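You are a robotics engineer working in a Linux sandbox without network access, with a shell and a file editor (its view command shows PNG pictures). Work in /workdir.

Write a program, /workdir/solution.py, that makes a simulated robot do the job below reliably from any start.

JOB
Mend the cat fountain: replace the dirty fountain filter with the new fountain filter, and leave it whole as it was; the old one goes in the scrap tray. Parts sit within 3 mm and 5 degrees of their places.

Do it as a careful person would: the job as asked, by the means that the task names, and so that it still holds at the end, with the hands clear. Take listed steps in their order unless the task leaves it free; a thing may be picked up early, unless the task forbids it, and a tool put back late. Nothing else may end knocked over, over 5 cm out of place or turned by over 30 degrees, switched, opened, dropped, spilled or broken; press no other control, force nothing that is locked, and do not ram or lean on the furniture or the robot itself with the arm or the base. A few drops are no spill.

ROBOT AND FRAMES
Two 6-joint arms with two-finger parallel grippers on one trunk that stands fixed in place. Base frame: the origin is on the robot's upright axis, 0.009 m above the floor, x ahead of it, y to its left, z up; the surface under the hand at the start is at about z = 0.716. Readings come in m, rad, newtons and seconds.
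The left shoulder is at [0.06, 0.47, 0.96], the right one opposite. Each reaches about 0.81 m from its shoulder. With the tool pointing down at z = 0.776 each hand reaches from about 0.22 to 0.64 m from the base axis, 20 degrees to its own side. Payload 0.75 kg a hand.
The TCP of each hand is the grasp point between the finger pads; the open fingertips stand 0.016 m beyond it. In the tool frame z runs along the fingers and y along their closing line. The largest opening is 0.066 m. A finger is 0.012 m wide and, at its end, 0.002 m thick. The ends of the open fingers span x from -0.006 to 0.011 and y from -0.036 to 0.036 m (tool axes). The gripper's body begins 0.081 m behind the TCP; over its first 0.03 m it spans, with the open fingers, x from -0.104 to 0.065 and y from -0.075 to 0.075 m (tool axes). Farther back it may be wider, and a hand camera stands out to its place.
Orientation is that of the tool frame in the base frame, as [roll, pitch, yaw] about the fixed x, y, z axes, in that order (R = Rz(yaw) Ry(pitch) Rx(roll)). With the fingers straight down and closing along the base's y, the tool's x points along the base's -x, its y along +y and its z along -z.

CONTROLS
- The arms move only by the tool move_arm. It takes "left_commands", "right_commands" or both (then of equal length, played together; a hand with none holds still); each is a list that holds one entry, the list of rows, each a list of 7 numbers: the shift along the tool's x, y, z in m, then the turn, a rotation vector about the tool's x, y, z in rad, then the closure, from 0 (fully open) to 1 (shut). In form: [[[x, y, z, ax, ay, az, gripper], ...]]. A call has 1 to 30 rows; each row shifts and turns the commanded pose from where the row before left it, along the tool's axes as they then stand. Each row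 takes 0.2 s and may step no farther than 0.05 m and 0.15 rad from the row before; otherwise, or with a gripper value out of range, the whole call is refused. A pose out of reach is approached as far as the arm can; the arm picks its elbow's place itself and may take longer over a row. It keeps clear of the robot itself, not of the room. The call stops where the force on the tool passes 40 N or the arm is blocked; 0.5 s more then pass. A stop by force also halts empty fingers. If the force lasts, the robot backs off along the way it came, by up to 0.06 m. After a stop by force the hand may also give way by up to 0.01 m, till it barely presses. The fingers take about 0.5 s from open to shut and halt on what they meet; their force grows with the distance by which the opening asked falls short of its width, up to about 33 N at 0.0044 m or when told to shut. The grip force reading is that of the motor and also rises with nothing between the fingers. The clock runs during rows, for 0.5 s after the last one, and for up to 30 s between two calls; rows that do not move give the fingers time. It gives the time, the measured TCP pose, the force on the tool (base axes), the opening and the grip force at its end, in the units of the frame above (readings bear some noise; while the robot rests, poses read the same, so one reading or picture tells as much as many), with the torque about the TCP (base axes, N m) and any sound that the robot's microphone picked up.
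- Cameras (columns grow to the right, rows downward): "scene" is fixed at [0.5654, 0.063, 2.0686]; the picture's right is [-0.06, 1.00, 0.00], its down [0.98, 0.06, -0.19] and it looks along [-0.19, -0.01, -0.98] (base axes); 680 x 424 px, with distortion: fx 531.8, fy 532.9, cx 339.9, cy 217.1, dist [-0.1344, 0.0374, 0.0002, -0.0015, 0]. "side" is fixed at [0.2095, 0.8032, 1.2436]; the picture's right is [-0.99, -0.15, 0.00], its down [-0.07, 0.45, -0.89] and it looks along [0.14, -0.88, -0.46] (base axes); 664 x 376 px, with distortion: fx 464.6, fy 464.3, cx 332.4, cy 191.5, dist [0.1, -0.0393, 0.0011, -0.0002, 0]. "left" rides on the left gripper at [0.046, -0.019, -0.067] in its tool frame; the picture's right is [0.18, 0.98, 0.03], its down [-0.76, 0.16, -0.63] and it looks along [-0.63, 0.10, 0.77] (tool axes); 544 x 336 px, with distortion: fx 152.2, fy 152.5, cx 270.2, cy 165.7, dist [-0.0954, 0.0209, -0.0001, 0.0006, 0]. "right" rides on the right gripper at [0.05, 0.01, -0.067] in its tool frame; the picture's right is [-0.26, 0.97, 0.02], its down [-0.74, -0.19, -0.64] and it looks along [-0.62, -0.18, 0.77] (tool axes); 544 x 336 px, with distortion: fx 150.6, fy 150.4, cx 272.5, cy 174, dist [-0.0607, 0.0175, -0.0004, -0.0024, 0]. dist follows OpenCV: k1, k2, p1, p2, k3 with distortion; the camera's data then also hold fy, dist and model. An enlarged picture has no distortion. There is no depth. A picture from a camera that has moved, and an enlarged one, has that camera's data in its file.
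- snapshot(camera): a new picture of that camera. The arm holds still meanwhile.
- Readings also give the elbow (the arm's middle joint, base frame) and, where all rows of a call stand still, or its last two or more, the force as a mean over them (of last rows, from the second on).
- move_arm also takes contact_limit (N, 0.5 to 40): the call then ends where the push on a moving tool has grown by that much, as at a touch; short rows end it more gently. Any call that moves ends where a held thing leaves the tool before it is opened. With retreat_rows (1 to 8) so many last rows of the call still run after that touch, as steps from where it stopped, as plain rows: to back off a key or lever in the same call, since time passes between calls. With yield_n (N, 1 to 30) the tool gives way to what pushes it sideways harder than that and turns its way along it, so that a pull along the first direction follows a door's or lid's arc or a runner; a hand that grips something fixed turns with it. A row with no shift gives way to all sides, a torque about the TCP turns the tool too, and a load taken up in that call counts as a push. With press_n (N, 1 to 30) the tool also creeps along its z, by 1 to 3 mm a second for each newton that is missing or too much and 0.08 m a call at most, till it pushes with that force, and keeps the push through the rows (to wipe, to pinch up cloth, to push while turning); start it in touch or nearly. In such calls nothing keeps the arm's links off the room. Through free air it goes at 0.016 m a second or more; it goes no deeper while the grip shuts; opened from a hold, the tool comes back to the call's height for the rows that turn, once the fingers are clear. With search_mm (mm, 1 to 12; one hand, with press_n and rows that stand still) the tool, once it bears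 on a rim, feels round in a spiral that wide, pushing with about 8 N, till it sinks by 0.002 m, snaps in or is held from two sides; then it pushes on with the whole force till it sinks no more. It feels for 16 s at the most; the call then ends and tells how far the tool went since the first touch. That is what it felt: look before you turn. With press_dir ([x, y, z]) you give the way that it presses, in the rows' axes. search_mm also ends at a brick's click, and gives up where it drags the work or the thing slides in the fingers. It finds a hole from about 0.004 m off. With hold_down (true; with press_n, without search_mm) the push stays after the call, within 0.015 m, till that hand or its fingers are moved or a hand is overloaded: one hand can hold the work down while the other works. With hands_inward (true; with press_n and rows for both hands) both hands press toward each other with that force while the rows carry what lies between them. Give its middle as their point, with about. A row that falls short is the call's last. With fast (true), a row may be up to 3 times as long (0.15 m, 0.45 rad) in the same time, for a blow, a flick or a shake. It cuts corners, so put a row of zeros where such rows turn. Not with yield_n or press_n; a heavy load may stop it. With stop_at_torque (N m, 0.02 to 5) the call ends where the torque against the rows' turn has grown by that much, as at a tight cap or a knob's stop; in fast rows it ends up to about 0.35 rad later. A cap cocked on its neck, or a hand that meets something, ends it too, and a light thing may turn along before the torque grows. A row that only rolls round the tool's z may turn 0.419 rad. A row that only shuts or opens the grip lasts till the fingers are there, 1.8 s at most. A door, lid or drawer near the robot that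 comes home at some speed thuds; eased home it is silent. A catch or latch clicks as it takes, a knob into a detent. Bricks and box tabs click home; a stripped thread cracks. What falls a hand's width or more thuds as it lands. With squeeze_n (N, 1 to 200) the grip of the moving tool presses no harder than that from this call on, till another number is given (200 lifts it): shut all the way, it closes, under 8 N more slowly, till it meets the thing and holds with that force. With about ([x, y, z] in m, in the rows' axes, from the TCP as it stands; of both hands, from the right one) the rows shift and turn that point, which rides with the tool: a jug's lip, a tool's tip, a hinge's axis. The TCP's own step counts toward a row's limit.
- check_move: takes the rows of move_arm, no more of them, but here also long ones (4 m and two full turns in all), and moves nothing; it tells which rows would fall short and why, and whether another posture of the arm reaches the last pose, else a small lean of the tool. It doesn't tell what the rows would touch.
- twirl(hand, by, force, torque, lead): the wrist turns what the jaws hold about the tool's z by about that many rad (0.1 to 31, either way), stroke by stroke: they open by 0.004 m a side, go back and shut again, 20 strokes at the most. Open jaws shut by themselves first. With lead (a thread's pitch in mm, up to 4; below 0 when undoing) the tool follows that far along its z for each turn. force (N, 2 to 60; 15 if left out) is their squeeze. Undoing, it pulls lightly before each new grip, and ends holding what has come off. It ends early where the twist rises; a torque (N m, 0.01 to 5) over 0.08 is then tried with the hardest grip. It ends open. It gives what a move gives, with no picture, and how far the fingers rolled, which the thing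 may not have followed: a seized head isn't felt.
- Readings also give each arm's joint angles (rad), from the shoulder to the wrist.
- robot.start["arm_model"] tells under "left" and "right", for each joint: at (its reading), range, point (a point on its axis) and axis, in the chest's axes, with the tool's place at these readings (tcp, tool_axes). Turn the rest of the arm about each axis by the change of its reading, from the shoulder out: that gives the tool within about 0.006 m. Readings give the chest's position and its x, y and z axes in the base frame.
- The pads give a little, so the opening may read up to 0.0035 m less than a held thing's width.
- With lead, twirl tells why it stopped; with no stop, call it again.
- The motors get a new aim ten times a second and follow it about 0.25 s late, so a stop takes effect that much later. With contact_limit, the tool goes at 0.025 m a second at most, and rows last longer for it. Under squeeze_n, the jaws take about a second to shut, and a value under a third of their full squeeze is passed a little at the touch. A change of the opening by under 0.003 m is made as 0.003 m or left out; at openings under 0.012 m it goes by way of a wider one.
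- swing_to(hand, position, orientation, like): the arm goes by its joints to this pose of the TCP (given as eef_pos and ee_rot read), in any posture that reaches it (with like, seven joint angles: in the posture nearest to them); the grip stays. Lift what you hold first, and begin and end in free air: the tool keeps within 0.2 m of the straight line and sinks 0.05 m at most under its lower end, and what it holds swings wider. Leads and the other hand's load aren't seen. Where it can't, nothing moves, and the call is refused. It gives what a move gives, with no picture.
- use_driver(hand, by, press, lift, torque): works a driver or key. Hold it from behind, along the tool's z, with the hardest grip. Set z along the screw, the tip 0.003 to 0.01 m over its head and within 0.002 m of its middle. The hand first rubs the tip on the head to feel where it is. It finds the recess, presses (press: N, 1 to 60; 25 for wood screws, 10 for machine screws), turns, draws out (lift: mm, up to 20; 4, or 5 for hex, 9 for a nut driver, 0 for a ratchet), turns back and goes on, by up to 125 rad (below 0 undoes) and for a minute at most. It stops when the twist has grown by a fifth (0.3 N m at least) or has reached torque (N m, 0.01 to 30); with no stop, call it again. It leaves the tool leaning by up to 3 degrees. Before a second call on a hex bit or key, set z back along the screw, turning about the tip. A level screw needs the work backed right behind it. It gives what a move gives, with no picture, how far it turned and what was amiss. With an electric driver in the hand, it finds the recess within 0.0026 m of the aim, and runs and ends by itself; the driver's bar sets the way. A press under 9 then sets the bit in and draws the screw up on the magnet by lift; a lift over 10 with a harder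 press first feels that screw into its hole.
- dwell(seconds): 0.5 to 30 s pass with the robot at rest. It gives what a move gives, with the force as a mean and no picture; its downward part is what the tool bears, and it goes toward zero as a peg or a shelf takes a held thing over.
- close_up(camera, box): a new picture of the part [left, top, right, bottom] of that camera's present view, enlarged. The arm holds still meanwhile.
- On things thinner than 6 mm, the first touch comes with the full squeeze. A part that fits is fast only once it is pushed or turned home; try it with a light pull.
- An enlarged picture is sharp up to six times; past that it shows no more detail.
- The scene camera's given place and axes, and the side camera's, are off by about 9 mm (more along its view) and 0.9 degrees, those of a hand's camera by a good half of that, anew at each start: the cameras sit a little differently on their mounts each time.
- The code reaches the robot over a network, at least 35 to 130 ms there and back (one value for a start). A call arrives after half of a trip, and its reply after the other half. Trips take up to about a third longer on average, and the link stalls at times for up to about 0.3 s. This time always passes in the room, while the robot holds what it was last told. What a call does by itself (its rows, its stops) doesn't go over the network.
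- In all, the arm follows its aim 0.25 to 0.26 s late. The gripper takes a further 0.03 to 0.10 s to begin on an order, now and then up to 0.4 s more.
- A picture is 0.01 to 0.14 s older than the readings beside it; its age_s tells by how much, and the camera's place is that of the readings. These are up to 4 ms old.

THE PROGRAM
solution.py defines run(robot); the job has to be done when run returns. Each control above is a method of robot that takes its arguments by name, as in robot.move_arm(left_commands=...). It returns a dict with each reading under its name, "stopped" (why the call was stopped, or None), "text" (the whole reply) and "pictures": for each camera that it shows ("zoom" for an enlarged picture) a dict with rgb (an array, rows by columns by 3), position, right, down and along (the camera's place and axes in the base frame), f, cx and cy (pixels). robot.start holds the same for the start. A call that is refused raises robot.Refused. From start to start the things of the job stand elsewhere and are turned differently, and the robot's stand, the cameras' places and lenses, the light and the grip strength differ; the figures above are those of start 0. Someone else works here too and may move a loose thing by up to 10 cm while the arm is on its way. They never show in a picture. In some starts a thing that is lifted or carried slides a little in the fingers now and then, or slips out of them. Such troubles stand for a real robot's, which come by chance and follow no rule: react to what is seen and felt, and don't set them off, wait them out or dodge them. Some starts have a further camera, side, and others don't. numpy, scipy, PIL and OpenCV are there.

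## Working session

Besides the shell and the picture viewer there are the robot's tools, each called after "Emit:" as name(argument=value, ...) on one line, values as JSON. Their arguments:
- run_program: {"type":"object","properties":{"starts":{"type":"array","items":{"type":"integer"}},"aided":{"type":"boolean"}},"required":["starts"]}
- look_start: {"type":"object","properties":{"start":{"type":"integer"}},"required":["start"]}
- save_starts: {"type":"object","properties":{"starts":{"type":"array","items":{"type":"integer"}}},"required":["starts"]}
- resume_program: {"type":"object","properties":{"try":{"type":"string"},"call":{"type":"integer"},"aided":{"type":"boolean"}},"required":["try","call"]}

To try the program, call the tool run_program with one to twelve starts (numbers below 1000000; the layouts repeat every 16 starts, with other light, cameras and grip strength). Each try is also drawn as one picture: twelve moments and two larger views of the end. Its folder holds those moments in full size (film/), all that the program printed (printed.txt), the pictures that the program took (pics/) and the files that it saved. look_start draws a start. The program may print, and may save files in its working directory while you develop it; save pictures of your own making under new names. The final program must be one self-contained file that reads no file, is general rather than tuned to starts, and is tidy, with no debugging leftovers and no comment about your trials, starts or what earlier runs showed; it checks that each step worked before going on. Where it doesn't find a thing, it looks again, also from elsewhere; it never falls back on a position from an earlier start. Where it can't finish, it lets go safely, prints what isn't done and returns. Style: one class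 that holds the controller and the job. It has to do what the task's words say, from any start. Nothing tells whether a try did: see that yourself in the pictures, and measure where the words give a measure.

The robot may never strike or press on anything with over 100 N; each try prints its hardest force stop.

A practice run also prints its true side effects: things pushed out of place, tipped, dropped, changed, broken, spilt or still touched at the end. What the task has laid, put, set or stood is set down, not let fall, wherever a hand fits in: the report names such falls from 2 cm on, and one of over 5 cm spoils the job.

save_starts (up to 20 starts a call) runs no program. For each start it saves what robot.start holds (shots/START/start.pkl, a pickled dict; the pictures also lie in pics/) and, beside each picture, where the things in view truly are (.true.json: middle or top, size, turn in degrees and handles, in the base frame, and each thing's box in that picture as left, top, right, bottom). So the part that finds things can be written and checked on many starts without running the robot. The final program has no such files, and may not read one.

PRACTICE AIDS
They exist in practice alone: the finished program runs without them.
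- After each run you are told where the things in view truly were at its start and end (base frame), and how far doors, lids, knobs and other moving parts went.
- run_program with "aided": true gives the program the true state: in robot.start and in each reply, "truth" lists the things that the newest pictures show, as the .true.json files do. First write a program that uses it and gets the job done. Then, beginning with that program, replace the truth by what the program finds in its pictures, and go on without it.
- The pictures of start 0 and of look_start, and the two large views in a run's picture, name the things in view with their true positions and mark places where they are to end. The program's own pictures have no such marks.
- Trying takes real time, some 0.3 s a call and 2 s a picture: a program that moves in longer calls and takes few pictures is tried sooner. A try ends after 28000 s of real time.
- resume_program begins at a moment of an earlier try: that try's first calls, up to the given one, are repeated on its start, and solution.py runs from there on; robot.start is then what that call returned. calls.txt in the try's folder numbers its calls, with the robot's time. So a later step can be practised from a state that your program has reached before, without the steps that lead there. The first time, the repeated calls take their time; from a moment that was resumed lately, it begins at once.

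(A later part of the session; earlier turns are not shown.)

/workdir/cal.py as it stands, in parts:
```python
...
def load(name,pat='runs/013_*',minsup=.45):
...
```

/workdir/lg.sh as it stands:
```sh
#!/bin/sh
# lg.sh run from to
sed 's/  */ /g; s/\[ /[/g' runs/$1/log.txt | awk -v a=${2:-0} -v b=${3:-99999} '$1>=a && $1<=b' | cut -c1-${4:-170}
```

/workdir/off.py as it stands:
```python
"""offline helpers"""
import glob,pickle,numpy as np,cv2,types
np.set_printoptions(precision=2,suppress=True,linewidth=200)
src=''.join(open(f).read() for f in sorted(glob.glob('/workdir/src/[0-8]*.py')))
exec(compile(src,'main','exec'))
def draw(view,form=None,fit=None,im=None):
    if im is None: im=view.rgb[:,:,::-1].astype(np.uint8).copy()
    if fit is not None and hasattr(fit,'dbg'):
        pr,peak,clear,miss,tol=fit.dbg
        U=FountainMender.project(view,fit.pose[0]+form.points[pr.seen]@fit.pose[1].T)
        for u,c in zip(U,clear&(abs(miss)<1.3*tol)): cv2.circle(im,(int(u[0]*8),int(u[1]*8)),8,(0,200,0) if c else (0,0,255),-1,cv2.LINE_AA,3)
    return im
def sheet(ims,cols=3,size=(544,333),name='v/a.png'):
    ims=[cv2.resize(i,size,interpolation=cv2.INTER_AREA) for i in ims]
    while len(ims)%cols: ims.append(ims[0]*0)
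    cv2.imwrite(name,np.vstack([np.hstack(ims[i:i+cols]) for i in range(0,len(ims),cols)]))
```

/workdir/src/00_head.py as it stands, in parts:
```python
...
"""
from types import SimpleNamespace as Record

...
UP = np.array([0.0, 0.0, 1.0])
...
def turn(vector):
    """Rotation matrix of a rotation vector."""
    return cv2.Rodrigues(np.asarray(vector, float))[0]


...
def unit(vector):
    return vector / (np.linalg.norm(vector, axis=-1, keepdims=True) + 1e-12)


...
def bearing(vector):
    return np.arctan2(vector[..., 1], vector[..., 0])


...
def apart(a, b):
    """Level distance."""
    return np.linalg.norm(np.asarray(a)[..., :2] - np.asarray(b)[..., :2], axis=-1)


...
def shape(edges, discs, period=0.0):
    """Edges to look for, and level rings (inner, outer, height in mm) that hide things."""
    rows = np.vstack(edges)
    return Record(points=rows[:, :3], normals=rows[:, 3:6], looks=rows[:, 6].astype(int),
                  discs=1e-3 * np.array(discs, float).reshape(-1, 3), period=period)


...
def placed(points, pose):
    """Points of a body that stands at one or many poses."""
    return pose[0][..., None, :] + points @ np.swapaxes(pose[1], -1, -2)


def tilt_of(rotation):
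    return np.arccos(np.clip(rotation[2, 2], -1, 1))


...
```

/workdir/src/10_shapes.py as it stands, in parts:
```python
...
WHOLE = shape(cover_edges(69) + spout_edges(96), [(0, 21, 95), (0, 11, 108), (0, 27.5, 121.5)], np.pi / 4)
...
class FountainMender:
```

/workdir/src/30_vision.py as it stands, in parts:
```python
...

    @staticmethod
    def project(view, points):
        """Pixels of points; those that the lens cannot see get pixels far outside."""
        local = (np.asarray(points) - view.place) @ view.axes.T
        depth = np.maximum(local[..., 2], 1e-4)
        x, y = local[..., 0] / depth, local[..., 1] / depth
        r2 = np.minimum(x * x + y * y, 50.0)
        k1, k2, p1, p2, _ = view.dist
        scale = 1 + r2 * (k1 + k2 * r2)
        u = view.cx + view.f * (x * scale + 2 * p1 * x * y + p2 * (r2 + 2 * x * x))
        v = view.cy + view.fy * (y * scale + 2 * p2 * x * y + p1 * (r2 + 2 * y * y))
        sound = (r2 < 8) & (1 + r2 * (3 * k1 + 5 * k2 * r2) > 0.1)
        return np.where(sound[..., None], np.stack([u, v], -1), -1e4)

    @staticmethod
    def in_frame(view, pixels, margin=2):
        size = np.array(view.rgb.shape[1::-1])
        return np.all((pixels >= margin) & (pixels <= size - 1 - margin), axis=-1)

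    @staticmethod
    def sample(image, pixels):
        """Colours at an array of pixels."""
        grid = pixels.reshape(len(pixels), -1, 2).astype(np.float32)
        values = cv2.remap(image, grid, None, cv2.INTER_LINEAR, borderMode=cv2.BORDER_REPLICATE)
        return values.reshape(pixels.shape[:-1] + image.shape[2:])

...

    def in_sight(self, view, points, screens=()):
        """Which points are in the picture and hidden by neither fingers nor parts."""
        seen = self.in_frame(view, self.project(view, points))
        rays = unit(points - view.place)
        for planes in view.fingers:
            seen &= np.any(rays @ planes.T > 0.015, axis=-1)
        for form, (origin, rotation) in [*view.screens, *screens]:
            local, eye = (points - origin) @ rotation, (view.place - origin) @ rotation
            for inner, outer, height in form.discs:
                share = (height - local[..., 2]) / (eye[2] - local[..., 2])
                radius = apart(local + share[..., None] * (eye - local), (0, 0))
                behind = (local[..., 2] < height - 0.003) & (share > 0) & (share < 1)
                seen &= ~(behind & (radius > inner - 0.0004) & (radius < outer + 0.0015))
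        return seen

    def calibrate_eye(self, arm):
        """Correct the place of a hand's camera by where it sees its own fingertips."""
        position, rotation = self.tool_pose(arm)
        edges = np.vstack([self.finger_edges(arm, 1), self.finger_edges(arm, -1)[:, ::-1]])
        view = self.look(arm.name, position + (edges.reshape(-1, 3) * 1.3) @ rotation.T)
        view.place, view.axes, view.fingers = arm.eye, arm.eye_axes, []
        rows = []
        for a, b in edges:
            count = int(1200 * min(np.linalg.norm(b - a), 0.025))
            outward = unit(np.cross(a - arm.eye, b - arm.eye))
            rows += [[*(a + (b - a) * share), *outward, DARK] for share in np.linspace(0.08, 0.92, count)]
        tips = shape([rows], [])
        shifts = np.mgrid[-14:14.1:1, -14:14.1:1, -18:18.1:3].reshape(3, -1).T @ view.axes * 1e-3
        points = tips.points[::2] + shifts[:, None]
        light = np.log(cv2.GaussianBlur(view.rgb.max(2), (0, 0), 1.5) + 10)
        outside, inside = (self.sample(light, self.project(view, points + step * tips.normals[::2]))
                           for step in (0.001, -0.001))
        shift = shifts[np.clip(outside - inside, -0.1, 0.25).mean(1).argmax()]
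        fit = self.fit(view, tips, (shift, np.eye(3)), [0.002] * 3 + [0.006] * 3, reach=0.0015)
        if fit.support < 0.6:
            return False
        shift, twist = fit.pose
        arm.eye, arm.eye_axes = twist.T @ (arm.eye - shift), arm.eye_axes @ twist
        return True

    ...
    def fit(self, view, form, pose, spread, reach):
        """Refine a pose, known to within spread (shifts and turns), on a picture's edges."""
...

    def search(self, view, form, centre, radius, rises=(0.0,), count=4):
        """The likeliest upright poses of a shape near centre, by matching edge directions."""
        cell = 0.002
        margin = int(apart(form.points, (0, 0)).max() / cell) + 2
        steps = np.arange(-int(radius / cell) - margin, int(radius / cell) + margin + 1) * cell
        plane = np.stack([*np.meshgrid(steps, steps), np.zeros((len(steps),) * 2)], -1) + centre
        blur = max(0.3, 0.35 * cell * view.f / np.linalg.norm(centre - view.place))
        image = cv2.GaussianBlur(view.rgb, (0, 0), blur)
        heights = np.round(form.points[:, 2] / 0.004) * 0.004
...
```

```bash
cd /workdir && ls runs | tail -8; ./lg.sh 014_start3 180 | cut -c1-150; cat show.py
```

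```text
013_start2
013_start3
013_start5
013_start8
014_start0
014_start13
014_start2
014_start3
181.6 mv l by [-2. 5. -114.8] err [-0.5 1.8 -1.6] 0.3 F [0.9 0.4 5.4] w 66.0 
181.6 see 36 FILTER 0.97/0.94 FILTER 0.98/0.94 d [-1.6 0.1 1.7] skew [-3. 0.4]
183.2 mv l by [-1.1 -1.7 -26.7] err [2.4 -0.9 -0. ] 0.4 F [-8.3 7.7 8.4] w 66.0 
183.2 see 37 FILTER 0.97/0.88 d [-0.3 -0.4 -0. ] skew [-3. 0.2]
184.4 mv l by [-2.7 0.5 0. ] err [2.1 -0.7 -0. ] 0.4 F [11.3 -6.7 -7.3] w 66.0 
184.4 see 38 FILTER 0.96/0.88 d [0.1 -0.4 -0. ] skew [-3. 0.2]
185.6 mv l by [-2. 0.3 -0. ] err [0.5 -1.2 0.2] 0.4 F [12.6 -7.4 -5.7] w 66.0 
185.6 see 39 FILTER 0.98/0.88 d [-0.9 -0.6 0. ] skew [-2.8 0.1]
187.2 jaws l w 29.7 32.7 moved [-0.7 0.8 -0.1] F [12.1 -6.6 -2. ] 
190.6 mv l by [0. 0. 124.1] err [0.6 0.6 -0.5] 0.3 F [-0.1 -0.4 -9.1] w 29.4 
190.6 load 40 0.95/0.71 grip-pad [1.1 0.4 0.6] turn [0.2 -0.1 0.1]
193.6 mv l by [78.7 -188.3 0.8] err [-3. 2.6 -2.7] 0.7 F [-12.9 14.8 0.8] w 29.4 
193.6 load 41 0.85/0.71 grip-pad [1.1 0.4 0.5] turn [0.1 -0.1 0.1]
195.0 mv l by [3.1 -2.6 -14.1] err [-2.8 2. -4.5] 0.7 F [-2.8 2.3 5. ] w 29.4 
195.0 load 42 0.92/0.71 grip-pad [1.1 0.4 0.5] turn [0. 0.1 0. ]
195.0 see 42 FILTER 0.92/0.71 EMPTY 0.95/0.52 d [0.8 -0.9 0.6] skew [-2.5 2.6]
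196.2 mv l by [3.5 -2.9 5.1] err [-1.3 0.8 -3. ] 0.2 F [-14.8 15.3 0.8] w 29.4 
196.2 load 43 0.90/0.71 grip-pad [1.1 0.4 0.5] turn [-0.1 -0. -0. ]
196.2 see 43 FILTER 0.90/0.71 EMPTY 0.94/0.50 d [0.2 0.4 -0.2] skew [-2.5 2.5]
197.5 mv l by [1.5 -0.4 2.7] err [-1. 0.5 -2.1] 0.4 F [-7.7 6.5 -5. ] w 29.4 
197.5 load 44 0.86/0.71 grip-pad [1.1 0.4 0.5] turn [0. 0. 0.]
197.5 see 44 FILTER 0.86/0.71 EMPTY 0.92/0.50 d [0.1 -0.3 0.1] skew [-2.4 2.4]
198.7 mv l by [1.1 -0.7 2.2] err [-0.2 -0.1 0.7] 0.2 F [-9.6 8.7 -2.6] w 29.4 
198.7 load 45 0.88/0.71 grip-pad [1.1 0.4 0.5] turn [0.1 -0. 0. ]
198.7 see 45 FILTER 0.88/0.71 EMPTY 0.94/0.50 d [0.5 -0.4 -0.3] skew [-2.4 2.3]
200.2 mv l by [0.7 -0.3 -11.9] err [-0.8 1.6 -1.6] 0.3 F [2.5 -2.6 4.9] w 29.4 
200.2 load 47 0.89/0.71 grip-pad [1.1 0.4 0.5] turn [-0. 0. -0.]
200.2 tip 48 1.00/0.60 d [0.8 -0.3 0. ]
201.6 mv l by [1.7 -1.9 1.7] err [-0.7 0. -2.6] 0.1 F [-16.6 15. -0.1] w 29.4 
201.6 load 49 0.88/0.71 grip-pad [1.1 0.4 0.5] turn [-0. -0. -0.]
201.6 tip 50 0.77/0.73 d [0.6 -0.9 0. ]
203.0 mv l by [1.3 -0.9 2.6] err [-0.4 0.6 -1.7] 0.4 F [-16.6 16.2 0.8] w 29.4 
203.0 load 51 0.90/0.71 grip-pad [1.1 0.4 0.5] turn [0. -0. 0.]
203.0 tip 52 0.82/0.82 d [0.2 0.1 0. ]
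204.5 mv l by [0.7 -0.5 1.7] err [-1.6 0.4 0.2] 0.3 F [9.7 -8.4 -7.2] w 29.4 
204.5 load 53 0.87/0.71 grip-pad [1.1 0.4 0.5] turn [0. -0. 0.]
204.5 tip 54 0.57/1.00 d [0. 0. 0.]
206.0 mv l by [0. 0. -4.] err [0.3 0. -0.2] 0.2 F [2.5 -1.6 5.1] w 29.4 [0. 0. 0.] 
207.1 mv l by [-0.3 0. -3.8] err [-0.3 0.3 0.4] 0.3 F [-3.5 3.8 4.6] w 29.4 [0. 0. 0.] 
208.1 mv l by [0.3 -0.3 -4.4] err [0.4 0.4 0.5] 0.1 F [0.2 0.2 4.7] w 29.4 [0. 0. 0.] 
209.1 mv l by [-0.4 -0.4 -4.5] err [1.1 0. 0.9] 0.1 F [3.4 -2.2 4.9] w 29.4 [0. 0. 0.] 
211.3 mv l by [0. 0. -40.1] err [-0.1 0.3 -0.1] 0.3 F [0.3 -0.1 4.3] w 29.4 [0. 0. 0.] 
212.4 mv l by [0. 0. -4.] err [-0.1 -0.3 1. ] 0.2 F [2.5 -2.3 4.8] w 29.4 [0. 0. 0.] 
213.4 mv l by [0.1 0.3 -5. ] err [0. -0.5 2.9] 0.4 F [-3.4 2.2 9.2] w 29.4 [0. 0. 0.] 
214.6 mv l by [0. 0.5 -6.9] err [0. -0.7 6.8] 0.2 F [-11.7 13.9 11.7] w 29.4 [0. 0. 0.] 
214.6 HEIGHT [-0.7 0. 0.7]
215.7 mv l by [0. 0. -1.] err [0. 0. 1.] 0.2 F [2.5 -2.8 6.8] w 29.4 [0. 0. 0.] 
216.9 jaws l w 66.0 0.0 moved [1.8 0.8 0. ] F [-7.8 8. 5.5] 
218.7 mv l by [0. 0. 40.] err [0.4 0.2 1.7] 0.4 F [2.7 -2.6 -8.7] w 66.0 
218.7 see 56 FILLED 0.94/0.88 FILLED 0.94/0.88 d [-2.6 0.9 0.3] skew [-2.6 2.4]
218.7 PLAN cover left cost 4.1 [24. 57. -2.5] [420.3 0.7 781.3]
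220.0 jaws l w 66.0 0.0 moved [0. 0. 0.3] F [2.7 -2.2 -8.4] 
221.4 mv l by [0. 0. 65.4] err [-0.3 -1. -0.2] 0.1 F [0.7 -0.4 -8. ] w 66.0 
232.1 travel l err [-0.8 0.4 0.6] q [1. 0.7 1.1 -0.4 1.1 -2. ] 
232.1 see 57 FILLED 0.85/0.93 FILLED 0.83/0.93 d [5.1 -1.1 7. ] skew [-1.8 4.3]
236.8 travel l err [3. -0.9 1.2] q [0.5 0. 2.2 -0.5 0.9 -1.3] 
236.8 see 58 COVER 0.96/0.94 COVER 0.97/0.94 d [-1.2 3.4 0.6] skew [-3.1 1.4]
239.2 mv l by [-4.1 4.2 -108.1] err [3.7 0.4 1.3] 0.5 F [2.8 -1.2 7.3] w 66.0 
239.2 see 59 COVER 0.93/0.83 COVER 0.94/0.83 d [0.6 -2.9 -0.3] skew [-2.3 1.3]
241.1 mv l by [-3.2 -3.3 -31.6] err [3.4 -1.1 0.9] 0.6 F [-7.3 4.7 6.5] w 66.0 
241.1 see 60 COVER 0.95/0.76 d [0.1 -0.5 -0.4] skew [-2. 1.2]
242.3 mv l by [-3.3 0.6 -1.3] err [2.4 -1. -0.2] 0.1 F [7.4 -6.5 -10.1] w 66.0 
242.3 see 61 COVER 0.95/0.76 d [0.2 -0.2 -0.5] skew [-2.1 1.2]
243.5 mv l by [-2.1 0.9 -0.2] err [2.3 -0.6 0. ] 0.2 F [7.1 -5.7 -8.1] w 66.0 
243.5 see 62 COVER 0.97/0.76 d [-0.1 -0. -0.1] skew [-2.1 1.2]
244.7 mv l by [-2.4 0.5 -0.2] err [1. -0.3 -0.1] 0.2 F [8.5 -3.9 -9. ] w 66.0 
244.7 see 63 COVER 0.98/0.75 d [-0.2 -0. 0. ] skew [-2.1 1.2]
246.6 jaws l w 38.4 33.0 moved [-0.9 -0.4 -0.3] F [7. -5.9 -4.3] 
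249.8 mv l by [0. 0. 116.6] err [0.7 0.2 1. ] 0.4 F [1.2 1.5 -13.6] w 38.4 
249.8 load 64 0.95/0.68 grip-pad [-0.4 0. -0.6] turn [0. -0. 0.]
254.2 mv l by [50.3 -390.5 -1.1] err [-2.5 0.4 -4.4] 0.3 F [-10.1 20.7 -0.7] w 38.4 
254.2 load 65 0.93/0.68 grip-pad [-0.5 0. -0.5] turn [-0. 0. -0.]
255.6 mv l by [2.5 -0.4 -10.5] err [-3. 1.2 -2.8] 0.5 F [-2.2 2.6 6.9] w 38.4 
255.6 load 66 0.93/0.68 grip-pad [-0.5 0. -0.5] turn [0. 0. 0.]
255.6 tip 67 0.42/1.00 d [0. 0. 0.]
256.9 mv l by [3. -1.2 2.7] err [-2.4 0.6 -2.6] 0.6 F [-9.6 16.3 1.3] w 38.4 
256.9 load 68 0.94/0.68 grip-pad [-0.5 -0. -0.5] turn [-0. -0. -0.]
256.9 tip 69 0.73/0.43 d [2.5 -2.2 -0. ]
258.3 mv l by [4.9 -2.9 2.6] err [-0.1 0.6 -1.9] 0.4 F [-11.7 20.1 0.2] w 38.4 
258.3 load 70 0.90/0.68 grip-pad [-0.5 -0. -0.5] turn [0. -0. 0.]
258.3 tip 71 0.50/0.77 d [0. 0. 0.]
260.0 mv l by [0.1 -0.6 -9. ] err [-2.2 2.1 -2.4] 0.5 F [1.6 -3.2 4.2] w 38.4 
260.0 load 73 0.92/0.68 grip-pad [-0.5 0. -0.5] turn [-0. 0. -0.]
260.0 tip 74 0.62/1.00 d [-0.6 0.2 -0. ]
261.4 mv l by [1.5 -1.8 2.3] err [-1.2 1.4 -2.5] 0.4 F [-8.6 14.9 1.5] w 38.4 
261.4 load 75 0.90/0.68 grip-pad [-0.5 0. -0.5] turn [0. -0. 0.]
261.4 tip 76 0.58/1.00 d [0. 0. 0.]
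262.8 mv l by [1.3 -1.4 2.5] err [-1.3 -1.3 0.2] 0.4 F [3. -6.2 -8.9] w 38.4 
262.8 load 77 0.91/0.68 grip-pad [-0.5 0. -0.5] turn [-0. 0. -0.]
262.8 tip 78 0.74/0.83 d [-0.4 -0.4 -0. ]
264.1 mv l by [0.9 0.8 -0.2] err [0.3 -1.4 0.5] 0.2 F [-11.4 19.3 -0.3] w 38.4 
264.1 load 79 0.89/0.68 grip-pad [-0.5 0. -0.5] turn [0. -0. 0.]
264.1 tip 80 0.67/0.80 d [2. -1.2 -0. ]
265.6 mv l by [0. 0. -4.] err [-0.2 1.1 -1.4] 0.2 F [1.5 -2.1 3.8] w 38.4 [0. 0. 0.] 
266.7 mv l by [0.2 -1.1 -2.6] err [0. 0.9 -1.1] 0.3 F [-0.2 1.5 4.2] w 38.4 [0. 0. 0.] 
267.7 mv l by [0. -0.9 -2.9] err [0.2 1.8 -0.7] 0.4 F [1.6 -3.4 4. ] w 38.4 [0. 0. 0.] 
268.7 mv l by [-0.2 -1.8 -3.3] err [1.3 0.1 0.6] 0.3 F [-12.6 23.5 2.9] w 38.4 [0. 0. 0.] 
269.7 mv l by [0. 0. -5.1] err [-0.4 0.5 -2. ] 0.2 F [1. -4. 5.1] w 38.4 [0. 0. 0.] 
270.8 mv l by [0. 0. -4.] err [0.4 -0.1 2.8] 0.2 F [0. -3.8 8.1] w 38.4 [0. 0. 0.] 
272.0 mv l by [-0.4 0.1 -6.8] err [0.9 -0.4 6.5] 0.6 F [2.7 -7. 12.8] w 38.4 [0. 0. 0.] 
272.0 HEIGHT [0.3 0.1 2.6]
273.0 mv l by [0. 0. -1.] err [0. -0.2 1. ] 0.1 F [-4.9 6.9 6.8] w 38.4 [0. 0. 0.] 
274.2 jaws l w 66.0 0.1 moved [-0.1 -0.5 0.4] F [-2.9 3.6 5.5] 
276.1 mv l by [0. 0. 40.] err [0.5 -1.2 1.9] 0.6 F [-0.1 -0.6 -7.8] w 66.0 
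276.1 see 82 COVERED 0.89/0.83 COVERED 0.91/0.83 d [0.4 1.5 2.7] skew [-2.2 3. ]
276.1 PLAN flower spout left cost 4.8 [24. -75.7 -92. ] [429.3 -2.6 818. ]
277.4 jaws l w 66.0 0.0 moved [0. 0. 0.] F [-0.2 0.3 -8.1] 
278.6 mv l by [0. 0. 29.3] err [0.1 -1.8 1.2] 0.5 F [0.2 -1.7 -6.8] w 66.0 
289.7 travel l err [0.2 1.6 -0.1] q [0.8 0.7 1.1 0.3 1.1 2.2] 
289.7 see 83 COVERED 0.88/0.87 COVERED 0.89/0.88 d [-4.9 2. -8.2] skew [-3.5 1.2]
292.3 travel l err [0.2 -1.5 2.1] q [0.5 0.5 1.5 0.4 0.9 2.1] 
292.3 see 84 SPOUT 1.00/1.00 SPOUT 1.00/1.00 d [1. -0.1 3.3] skew [-3.7 0.8]
295.0 mv l by [0.8 1.4 -114.1] err [1.7 -2.8 3. ] 0.5 F [-9.9 6.9 5.7] w 66.0 
295.0 see 85 SPOUT 1.00/1.00 SPOUT 1.00/1.00 d [0.3 -0.1 -2.1] skew [-3.3 -0.2]
296.8 mv l by [-1.4 2.7 -35. ] err [1.9 -0.7 1. ] 0.3 F [-11.1 5.4 5.7] w 66.0 
296.8 see 86 SPOUT 1.00/0.94 d [-0.9 -0.2 -0.5] skew [-2.8 -0. ]
297.9 mv l by [-2.9 0.5 -1.5] err [0.9 -0.9 -0.5] 0.2 F [13.4 -7.9 -9.2] w 66.0 
297.9 see 87 SPOUT 1.00/0.96 d [-0.1 0.1 -0.4] skew [-3. -0.1]
299.3 jaws l w 52.9 33.0 moved [-0.1 -0.2 -0.1] F [14.2 -7.3 -0.8] 
302.7 mv l by [0. 0. 123.5] err [-0.7 -0.7 0.1] 0.4 F [-0.3 -0.3 -9.5] w 52.9 
302.7 load 88 0.94/0.80 grip-pad [-1.1 0.1 -0.6] turn [-0.1 -0. -0. ]
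305.3 mv l by [-56.6 -166.1 -0.1] err [-0.9 1.3 0.2] 0.5 F [-15.5 16.5 0.3] w 52.9 
305.3 load 89 0.97/0.79 grip-pad [-1. 0. -0.6] turn [0.1 -0.1 0.1]
306.7 mv l by [0.9 -1.3 -14.9] err [0.1 1.3 -1.9] 0.5 F [1.5 -1.7 5.1] w 52.9 
306.7 load 90 1.00/0.80 grip-pad [-1. 0. -0.5] turn [0.1 -0.2 0. ]
306.7 see 90 SPOUT 1.00/0.80 COVERED 0.91/0.59 d [-0. 0.6 0.5] skew [-3.4 1.3]
307.9 mv l by [-0.2 -0.6 2.5] err [0.6 -0.3 -0.2] 0.2 F [17. -19. -3.4] w 52.9 
307.9 load 91 0.99/0.80 grip-pad [-1. 0. -0.6] turn [0.2 0.1 0.1]
307.9 see 91 SPOUT 0.99/0.80 COVERED 0.89/0.58 d [-0.1 -0.6 -0.7] skew [-3.5 1.1]
309.1 mv l by [-0.7 -0.3 -0.6] err [0.3 -0.1 0.5] 0.4 F [-14.9 16.1 -0.3] w 52.9 
309.1 load 92 1.00/0.80 grip-pad [-1. 0. -0.6] turn [0. -0.1 0. ]
309.1 see 92 SPOUT 1.00/0.80 COVERED 0.94/0.59 d [0.1 0.3 0.5] skew [-3.5 1.3]
310.4 mv l by [0. 0. -4.] err [-1. 1. -1.2] 0.2 F [2.7 -3.2 6.1] w 52.9 [0. 0. 0.] 
311.4 mv l by [1. -1. -2.8] err [-0.3 0.2 1. ] 0.3 F [-14.1 14.3 1.7] w 52.9 [0. 0. 0.] 
312.5 mv l by [0.3 -0.2 -5. ] err [-1. 0.2 -0.6] 0.5 F [2.1 -0.8 5.9] w 52.9 [0. 0. 0.] 
313.5 mv l by [1. -0.2 -3.4] err [-0.6 -0.6 0.7] 0.2 F [9.4 -8.2 11.6] w 52.9 [0. 0. 0.] 
314.5 mv l by [0. 0. -4.] err [-0.1 -0.1 3.9] 0.4 F [6.6 -6.1 13.9] w 52.9 [0. 0. 0.] 
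315.7 mv l by [0.1 0.1 -7.9] err [0.8 -1.3 8. ] 0.8 F [-16.1 18.8 9.4] w 52.9 [0. 0. 0.] 
315.7 HEIGHT [0.4 -2.5 0.7]
317.1 mv l by [0. 0. 0.] err [-0.1 0.2 -0.1] 0.2 F [11.7 -12.5 16.3] w 52.9 [-0. -0. -5.] 
318.6 mv l by [0.1 -0.2 0.1] err [-0.5 0.7 -0.7] 0.4 F [9. -12.3 18.8] w 52.9 [-0. -0. -10.] heard: snap
320.0 mv l by [0. 0. 0.] err [-0.1 -0.3 -0.3] 0.4 F [12. -12.8 13.2] w 52.9 [-0. -0. -2.] 
321.0 mv l by [0. 0. -1.] err [0. -0.1 0.9] 0.2 F [8.1 -8.3 11.3] w 52.9 [0. 0. 0.] 
322.3 jaws l w 65.8 0.1 moved [-0.6 2.3 -4.9] F [3.3 -2.5 4.7] 
324.1 mv l by [0. 0. 40.] err [0. 0.7 1.7] 0.4 F [0.1 -0.1 -8. ] w 65.8 
324.1 see 94 WHOLE 0.97/0.89 WHOLE 0.72/0.88 d [-0.3 -2.6 0.2] skew [-4.1 1.8]
325.5 mv l by [0. 0. 15.6] err [-0.4 0.4 0.4] 0.2 F [0.7 -1.3 -8.2] w 65.8 
333.9 travel l err [-0.5 -0.4 -2.1] q [-0.2 -0.5 2. -0. 1.6 -1.4] 
import sys
from off import *
V=pickle.load(open(sys.argv[1]+'/views.pkl','rb'))
sel=eval('np.r_['+sys.argv[2]+']') if len(sys.argv)>2 else range(len(V))
cols=int(sys.argv[3]) if len(sys.argv)>3 else 4; w=int(sys.argv[4]) if len(sys.argv)>4 else 400
ims=[]
for i in sel:
    if i>=len(V): continue
    v=V[i]; im=draw(v)
    if len(sys.argv)<=5:
        for f in v.fits: draw(v,f.form,f.r,im)
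    cv2.putText(im,f'{v.n} {v.camera} {v.tag} '+' '.join('%.2f'%f.r.support for f in v.fits),(4,18),0,.6,(0,255,255),2); ims.append(im)
sheet(ims,cols,(w,int(w*.612)))
```

```bash
cd /workdir && cat off.py; ls runs/014_start2; ./lg.sh 014_start2; python3 show.py runs/014_start2 0:8 3 520
```

```text
"""offline helpers"""
import glob,pickle,numpy as np,cv2,types
np.set_printoptions(precision=2,suppress=True,linewidth=200)
src=''.join(open(f).read() for f in sorted(glob.glob('/workdir/src/[0-8]*.py')))
exec(compile(src,'main','exec'))
def draw(view,form=None,fit=None,im=None):
    if im is None: im=view.rgb[:,:,::-1].astype(np.uint8).copy()
    if fit is not None and hasattr(fit,'dbg'):
        pr,peak,clear,miss,tol=fit.dbg
        U=FountainMender.project(view,fit.pose[0]+form.points[pr.seen]@fit.pose[1].T)
        for u,c in zip(U,clear&(abs(miss)<1.3*tol)): cv2.circle(im,(int(u[0]*8),int(u[1]*8)),8,(0,200,0) if c else (0,0,255),-1,cv2.LINE_AA,3)
    return im
def sheet(ims,cols=3,size=(544,333),name='v/a.png'):
    ims=[cv2.resize(i,size,interpolation=cv2.INTER_AREA) for i in ims]
    while len(ims)%cols: ims.append(ims[0]*0)
    cv2.imwrite(name,np.vstack([np.hstack(ims[i:i+cols]) for i in range(0,len(ims),cols)]))
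calls.txt
film
film.png
log.txt
pics
printed.txt
raw.pkl
solution.py
views.pkl
4.6 travel l err [-0.2 -0.5 -0.3] q [-0.2 -0.5 2. -0. 1.7 -1.4] 
9.5 travel r err [-0.1 -0.8 0.9] q [-0.2 -0.5 2. -0. 1.7 -1.4] 
```

View /workdir/v/a.png

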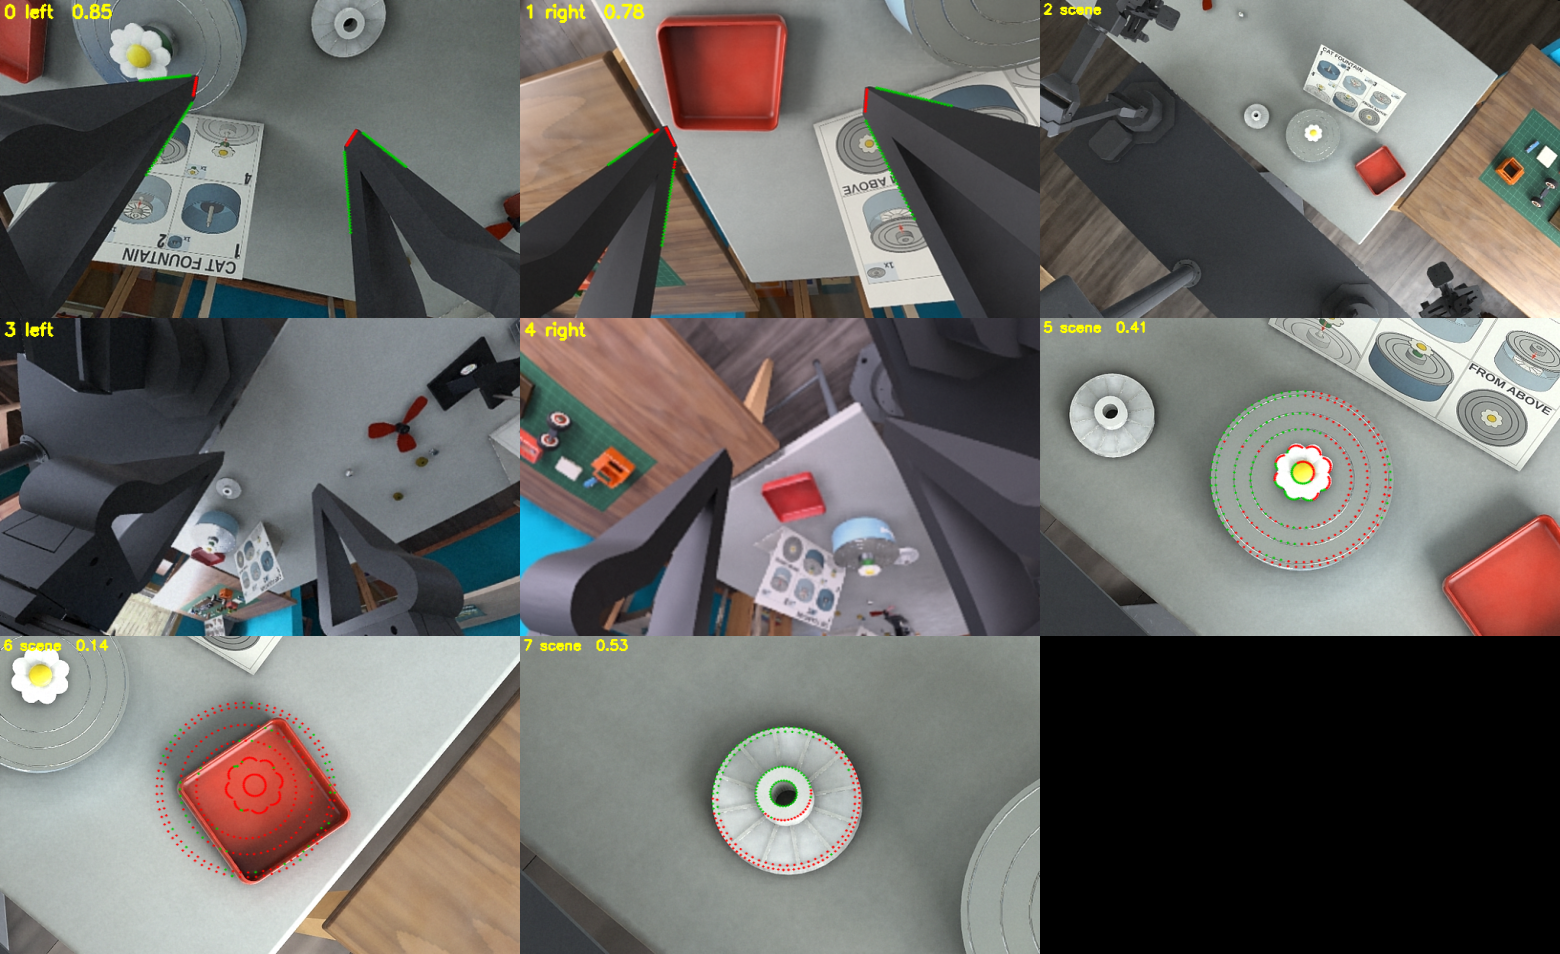

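```bash
cd /workdir && ./lg.sh 014_start3 120 180 | grep -E "see|load|PLAN" | cut -c1-90; python3 show.py runs/014_start3 26,27,29,31,33,34,35,38,56 3 500 nofit
```

```text
129.6 see 26 TRAY 1.00/0.97 TRAY 0.98/0.97 d [-1.3 3.2 7.2] skew [1.1 -0.4]
132.5 see 27 FILLED 0.94/0.92 FILLED 0.94/0.92 d [-6.4 3.4 -3.4] skew [1.3 -0.2]
134.6 see 28 FILLED 0.94/0.84 FILLED 0.93/0.85 d [-0.9 1.1 0.1] skew [1.5 -0.3]
136.2 see 29 FILLED 0.90/0.74 d [-0.3 0. 0.5] skew [1.1 -0.1]
140.5 load 30 0.89/0.71 grip-pad [-1.7 -0.3 0.4] turn [0.3 -0.2 0.1]
143.1 load 31 0.91/0.71 grip-pad [-1.7 -0.3 0.3] turn [-0.1 -0. -0. ]
145.3 load 32 0.98/0.71 grip-pad [-1.7 -0.3 0.3] turn [0. 0. 0.]
156.3 see 33 FILTER 1.00/1.00 FILTER 1.00/1.00 d [0.9 -0.6 0. ] skew [0.6 -0.8]
156.3 PLAN new filter left cost 4.5 [24. -144.9 -102.3] [421.5 1.9 758.9]
175.7 see 34 EMPTY 0.84/0.87 EMPTY 0.83/0.88 d [-1.9 0.2 -7.1] skew [-2.5 2.7]
178.9 see 35 FILTER 0.98/1.00 FILTER 0.99/1.00 d [-3.6 6.3 6.4] skew [-3.6 0.7]
```

View /workdir/v/a.png

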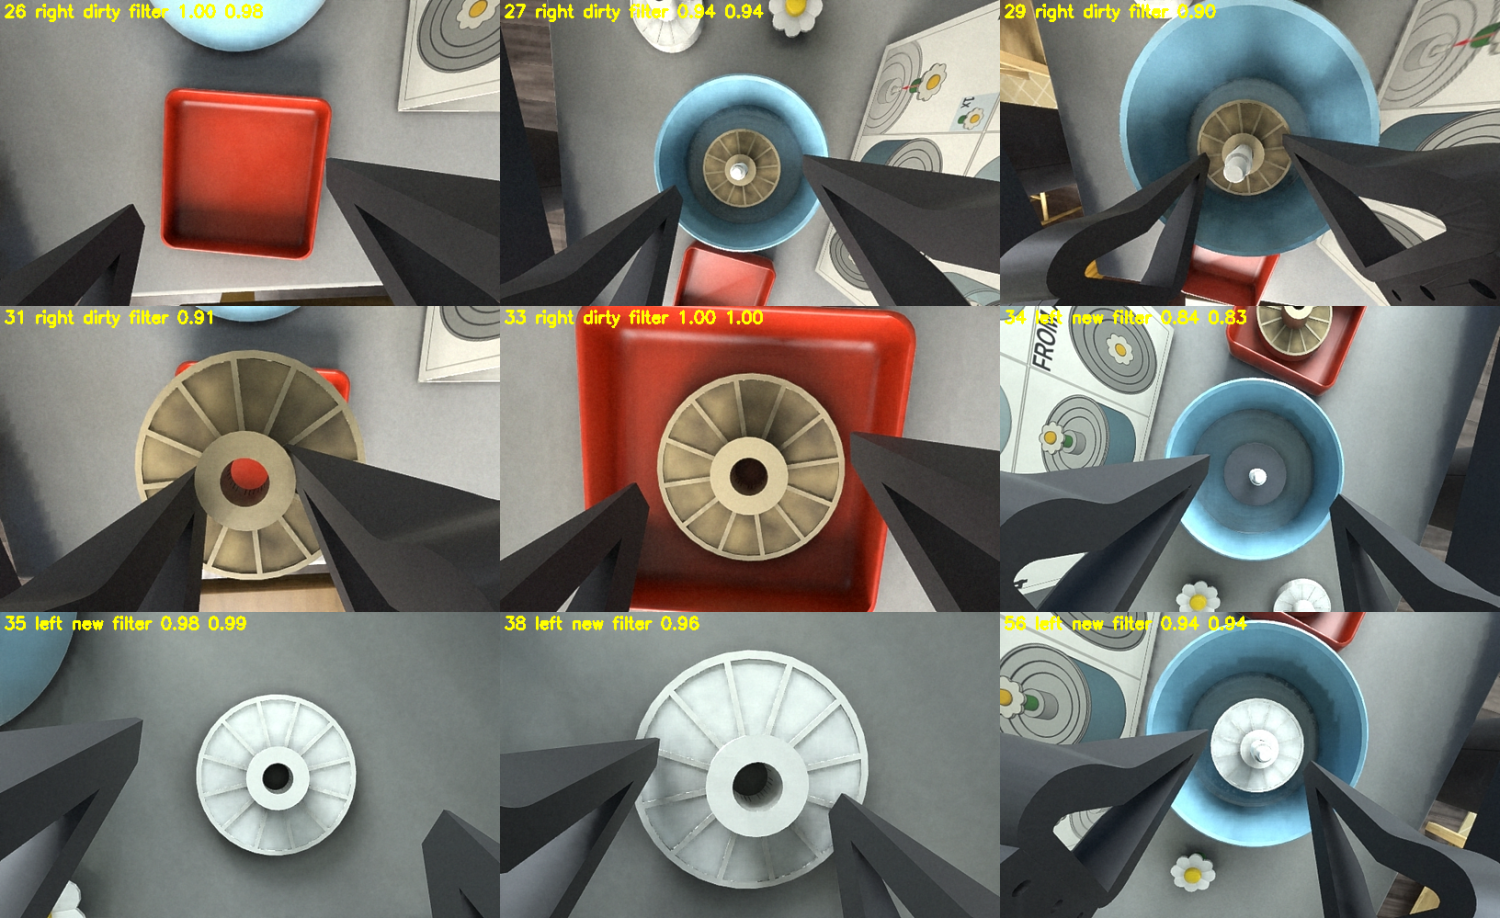

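```bash
cd /workdir && cp -r src src_v1 && python3 - <<'EOF'
import re
p='src/30_vision.py'; s=open(p).read()
old=s[s.index('    def in_sight(self'):s.index('    def calibrate_eye')]
new='''    @staticmethod
    def hidden(place, points, screens):
        """Which points lie behind one of the screens (shape and pose), seen from a place."""
        hidden = np.zeros(points.shape[:-1], bool)
        for form, (origin, rotation) in screens:
            local, eye = (points - origin) @ rotation, (place - origin) @ rotation
            for inner, outer, height in form.discs:
                share = (height - local[..., 2]) / (eye[2] - local[..., 2])
                radius = apart(local + share[..., None] * (eye - local), (0, 0))
                behind = (local[..., 2] < height - 0.003) & (share > 0) & (share < 1)
                hidden |= behind & (radius > inner - 0.0004) & (radius < outer + 0.0015)
        return hidden

    def in_sight(self, view, points, screens=()):
        """Which points are in the picture and hidden by neither fingers nor parts."""
        seen = self.in_frame(view, self.project(view, points))
        for planes in view.fingers:
            seen &= np.any(unit(points - view.place) @ planes.T > 0.015, axis=-1)
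        return seen & ~self.hidden(view.place, points, [*view.screens, *screens])

'''
s=s.replace(old,new)
old=s[s.index('    def search(self'):]
new='''    def search(self, view, form, centre, radius, attitudes, rises=(0.0,), count=2):
        """The likeliest poses of a shape within radius of centre, by matching edge directions."""
        cell = 0.002
        margin, size = int(np.linalg.norm(form.points, axis=1).max() / cell) + 1, 2 * int(radius / cell) + 1
        steps = (np.arange(size + 2 * margin) - size // 2 - margin) * cell
        plane = np.stack([*np.meshgrid(steps, steps), np.zeros((len(steps),) * 2)], -1) + centre
        ray = centre - view.place
        image = cv2.GaussianBlur(view.rgb, (0, 0), max(0.3, 0.35 * cell * view.f / np.linalg.norm(ray)))

        @lru_cache(None)
        def directions(level):
            """The picture's edges laid on a level plane, as complex numbers of twice their angle."""
            points = plane + level * 2 * cell * UP
            dy, dx = np.gradient(self.sample(image, self.project(view, points)), axis=(0, 1))
            xx, yy, xy = (cv2.GaussianBlur(term.mean(2), (0, 0), 0.7) for term in (dx * dx, dy * dy, dx * dy))
            return (yy - xx - 2j * xy) * self.in_sight(view, points) / (xx + yy + 12)

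        yaws = np.arange(0, form.period - 0.01, np.pi / 20) if form.period else [0.0]
        poses = [(rise * UP, attitude @ turn(yaw * UP)) for rise in rises for attitude in attitudes for yaw in yaws]
        best, which = np.zeros((size, size)), np.zeros((size, size), int)
        for index, pose in enumerate(poses):
            points, tangents = placed(form.points, pose), np.cross(UP, form.normals) @ pose[1].T
            shown = ~self.hidden(-ray, points, [(form, pose)])
            weights = np.exp(-2j * bearing(tangents - ray * tangents[:, 2:] / ray[2])) / shown.sum()
            spots = np.rint(points / cell / [1, 1, 2]).astype(int) + [margin, margin, 0]
            score = sum(directions(level)[y:y + size, x:x + size] * complex(weight)
                        for (x, y, level), weight in zip(spots[shown], weights[shown])).real
            which[score > best], best = index, np.maximum(best, score)
        places, found = plane[margin:-margin, margin:-margin], []
        best[apart(places, centre) > radius] = 0
        while len(found) < count and best.max() > 0.05:
            peak = np.unravel_index(best.argmax(), best.shape)
            found.append((places[peak] + poses[which[peak]][0], poses[which[peak]][1]))
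            best[apart(places, places[peak]) < 0.008] = 0
        return found

    def match(self, view, form, pose, radius, rise, tilt):
        """The best fit of a shape whose pose is known to within a radius, a rise and a tilt."""
        guesses = self.search(view, form, pose[0], radius, [pose[1]], (-rise, 0, rise)) if radius else []
        spread = [0.003, 0.003, rise / 2, tilt, tilt, 0.1]
        return max((self.fit(view, form, guess, spread, 0.008) for guess in guesses or [pose]), key=lambda fit: fit.support)
'''
s=s.replace(old,new); open(p,'w').write(s)
p='src/00_head.py'; s=open(p).read()
s=s.replace('from types import','from functools import lru_cache\nfrom types import'); open(p,'w').write(s)
EOF
cat > an14.py <<'EOF'
from off import *
import time
M=FountainMender.__new__(FountainMender)
for d in sorted(glob.glob('runs/014_*'))+sorted(glob.glob('runs/013_*')):
    V=pickle.load(open(d+'/views.pkl','rb'))
    print(d)
    for v in V[:12]:
        if v.camera=='scene' and v.fits:
            v.rgb=v.rgb.astype(np.float32); f=v.fits[0]; t=time.time()
            r=M.match(v,globals()[f.name],f.pose,0.025,0.03,0.03)
            print('  ',f.name,'%.2f -> %.2f'%(f.r.support,r.support),r.pose[0]*1e3,'tilt %.1f'%np.degrees(tilt_of(r.pose[1])),'%.1fs'%(time.time()-t))
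    v=V[2]; v.rgb=v.rgb.astype(np.float32); t=time.time(); g=M.search(v,WHOLE,np.array([.42,0,.725]),.55,[np.eye(3)]); print('   whole',g[0][0],time.time()-t)
EOF
python3 an14.py
```

```text
runs/014_start0
   WHOLE 0.84 -> 0.82 [420.48  41.65 722.2 ] tilt 0.3 0.2s
   FILTER 0.91 -> 0.90 [363.61 248.56 711.77] tilt 0.2 0.1s
   TRAY 0.85 -> 0.92 [ 482.62 -128.    709.27] tilt 1.9 0.1s
   whole [0.41 0.04 0.72] 0.7028064727783203
runs/014_start13
   WHOLE 0.80 -> 0.83 [351.25   0.13 738.7 ] tilt 0.9 0.2s
   FILTER 0.87 -> 0.87 [513.27 193.8  732.77] tilt 0.4 0.1s
   TRAY 1.00 -> 1.00 [ 416.86 -223.72  730.48] tilt 0.9 0.1s
   whole [ 0.36 -0.    0.72] 0.6645987033843994
runs/014_start2
   WHOLE 0.41 -> 0.76 [394.23  22.91 754.29] tilt 0.7 0.2s
   WHOLE 0.14 -> 0.19 [ 460.   -202.17  710.61] tilt 2.0 0.2s
   FILTER 0.53 -> 0.85 [318.99 215.73 746.54] tilt 0.3 0.1s
   TRAY 0.75 -> 0.98 [ 472.45 -220.26  743.14] tilt 5.5 0.1s
   whole [0.4  0.03 0.72] 0.6499605178833008
runs/014_start3
   WHOLE 0.77 -> 0.78 [442.34 -21.45 728.43] tilt 1.8 0.2s
   FILTER 0.87 -> 0.87 [360.05 169.37 721.84] tilt 1.0 0.1s
   TRAY 0.96 -> 0.97 [ 405.75 -202.88  723.08] tilt 3.1 0.1s
   whole [0.41 0.   0.72] 0.609548807144165
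runs/013_start0
   WHOLE 0.82 -> 0.82 [420.19  41.6  721.14] tilt 0.3 0.2s
   FILTER 0.85 -> 0.91 [363.64 248.52 711.93] tilt 0.2 0.1s
   TRAY 0.98 -> 0.92 [ 482.62 -128.01  709.23] tilt 1.9 0.1s
   whole [0.42 0.04 0.72] 0.6063632965087891
runs/013_start13
   WHOLE 0.79 -> 0.81 [351.23  -0.71 739.93] tilt 0.5 0.2s
   FILTER 0.86 -> 0.87 [513.25 193.76 732.9 ] tilt 0.4 0.1s
   TRAY 0.75 -> 1.00 [ 416.85 -223.74  730.59] tilt 0.9 0.1s
   whole [0.35 0.   0.72] 0.6225244998931885
runs/013_start2
   WHOLE 0.59 -> 0.77 [394.44  23.07 753.11] tilt 0.8 0.2s
   FILTER 0.59 -> 0.85 [319.01 215.81 746.21] tilt 0.3 0.1s
   TRAY 1.00 -> 0.99 [ 472.42 -220.23  743.2 ] tilt 5.5 0.1s
   whole [0.4  0.03 0.72] 0.6409642696380615
runs/013_start3
   WHOLE 0.72 -> 0.76 [442.1  -21.37 728.78] tilt 1.7 0.2s
   FILTER 0.87 -> 0.87 [360.05 169.37 721.84] tilt 1.0 0.1s
   TRAY 0.98 -> 0.96 [ 408.02 -204.48  718.29] tilt 3.4 0.1s
   whole [ 0.44 -0.02  0.72] 0.6514773368835449
runs/013_start5
   WHOLE 0.82 -> 0.89 [352.74 -12.   725.49] tilt 0.6 0.2s
   FILTER 0.98 -> 0.97 [369.83 202.11 718.53] tilt 0.1 0.1s
   TRAY 0.98 -> 0.94 [ 404.12 -195.09  715.73] tilt 1.7 0.1s
   whole [ 0.35 -0.01  0.72] 0.6877806186676025
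runs/013_start8
   WHOLE 0.85 -> 0.84 [412.97 -17.84 727.16] tilt 0.4 0.2s
   FILTER 0.87 -> 0.89 [314.86 217.93 721.81] tilt 0.5 0.1s
   TRAY 0.97 -> 0.97 [ 494.78 -189.58  714.89] tilt 1.5 0.1s
   whole [ 0.41 -0.02  0.72] 0.6595275402069092
```

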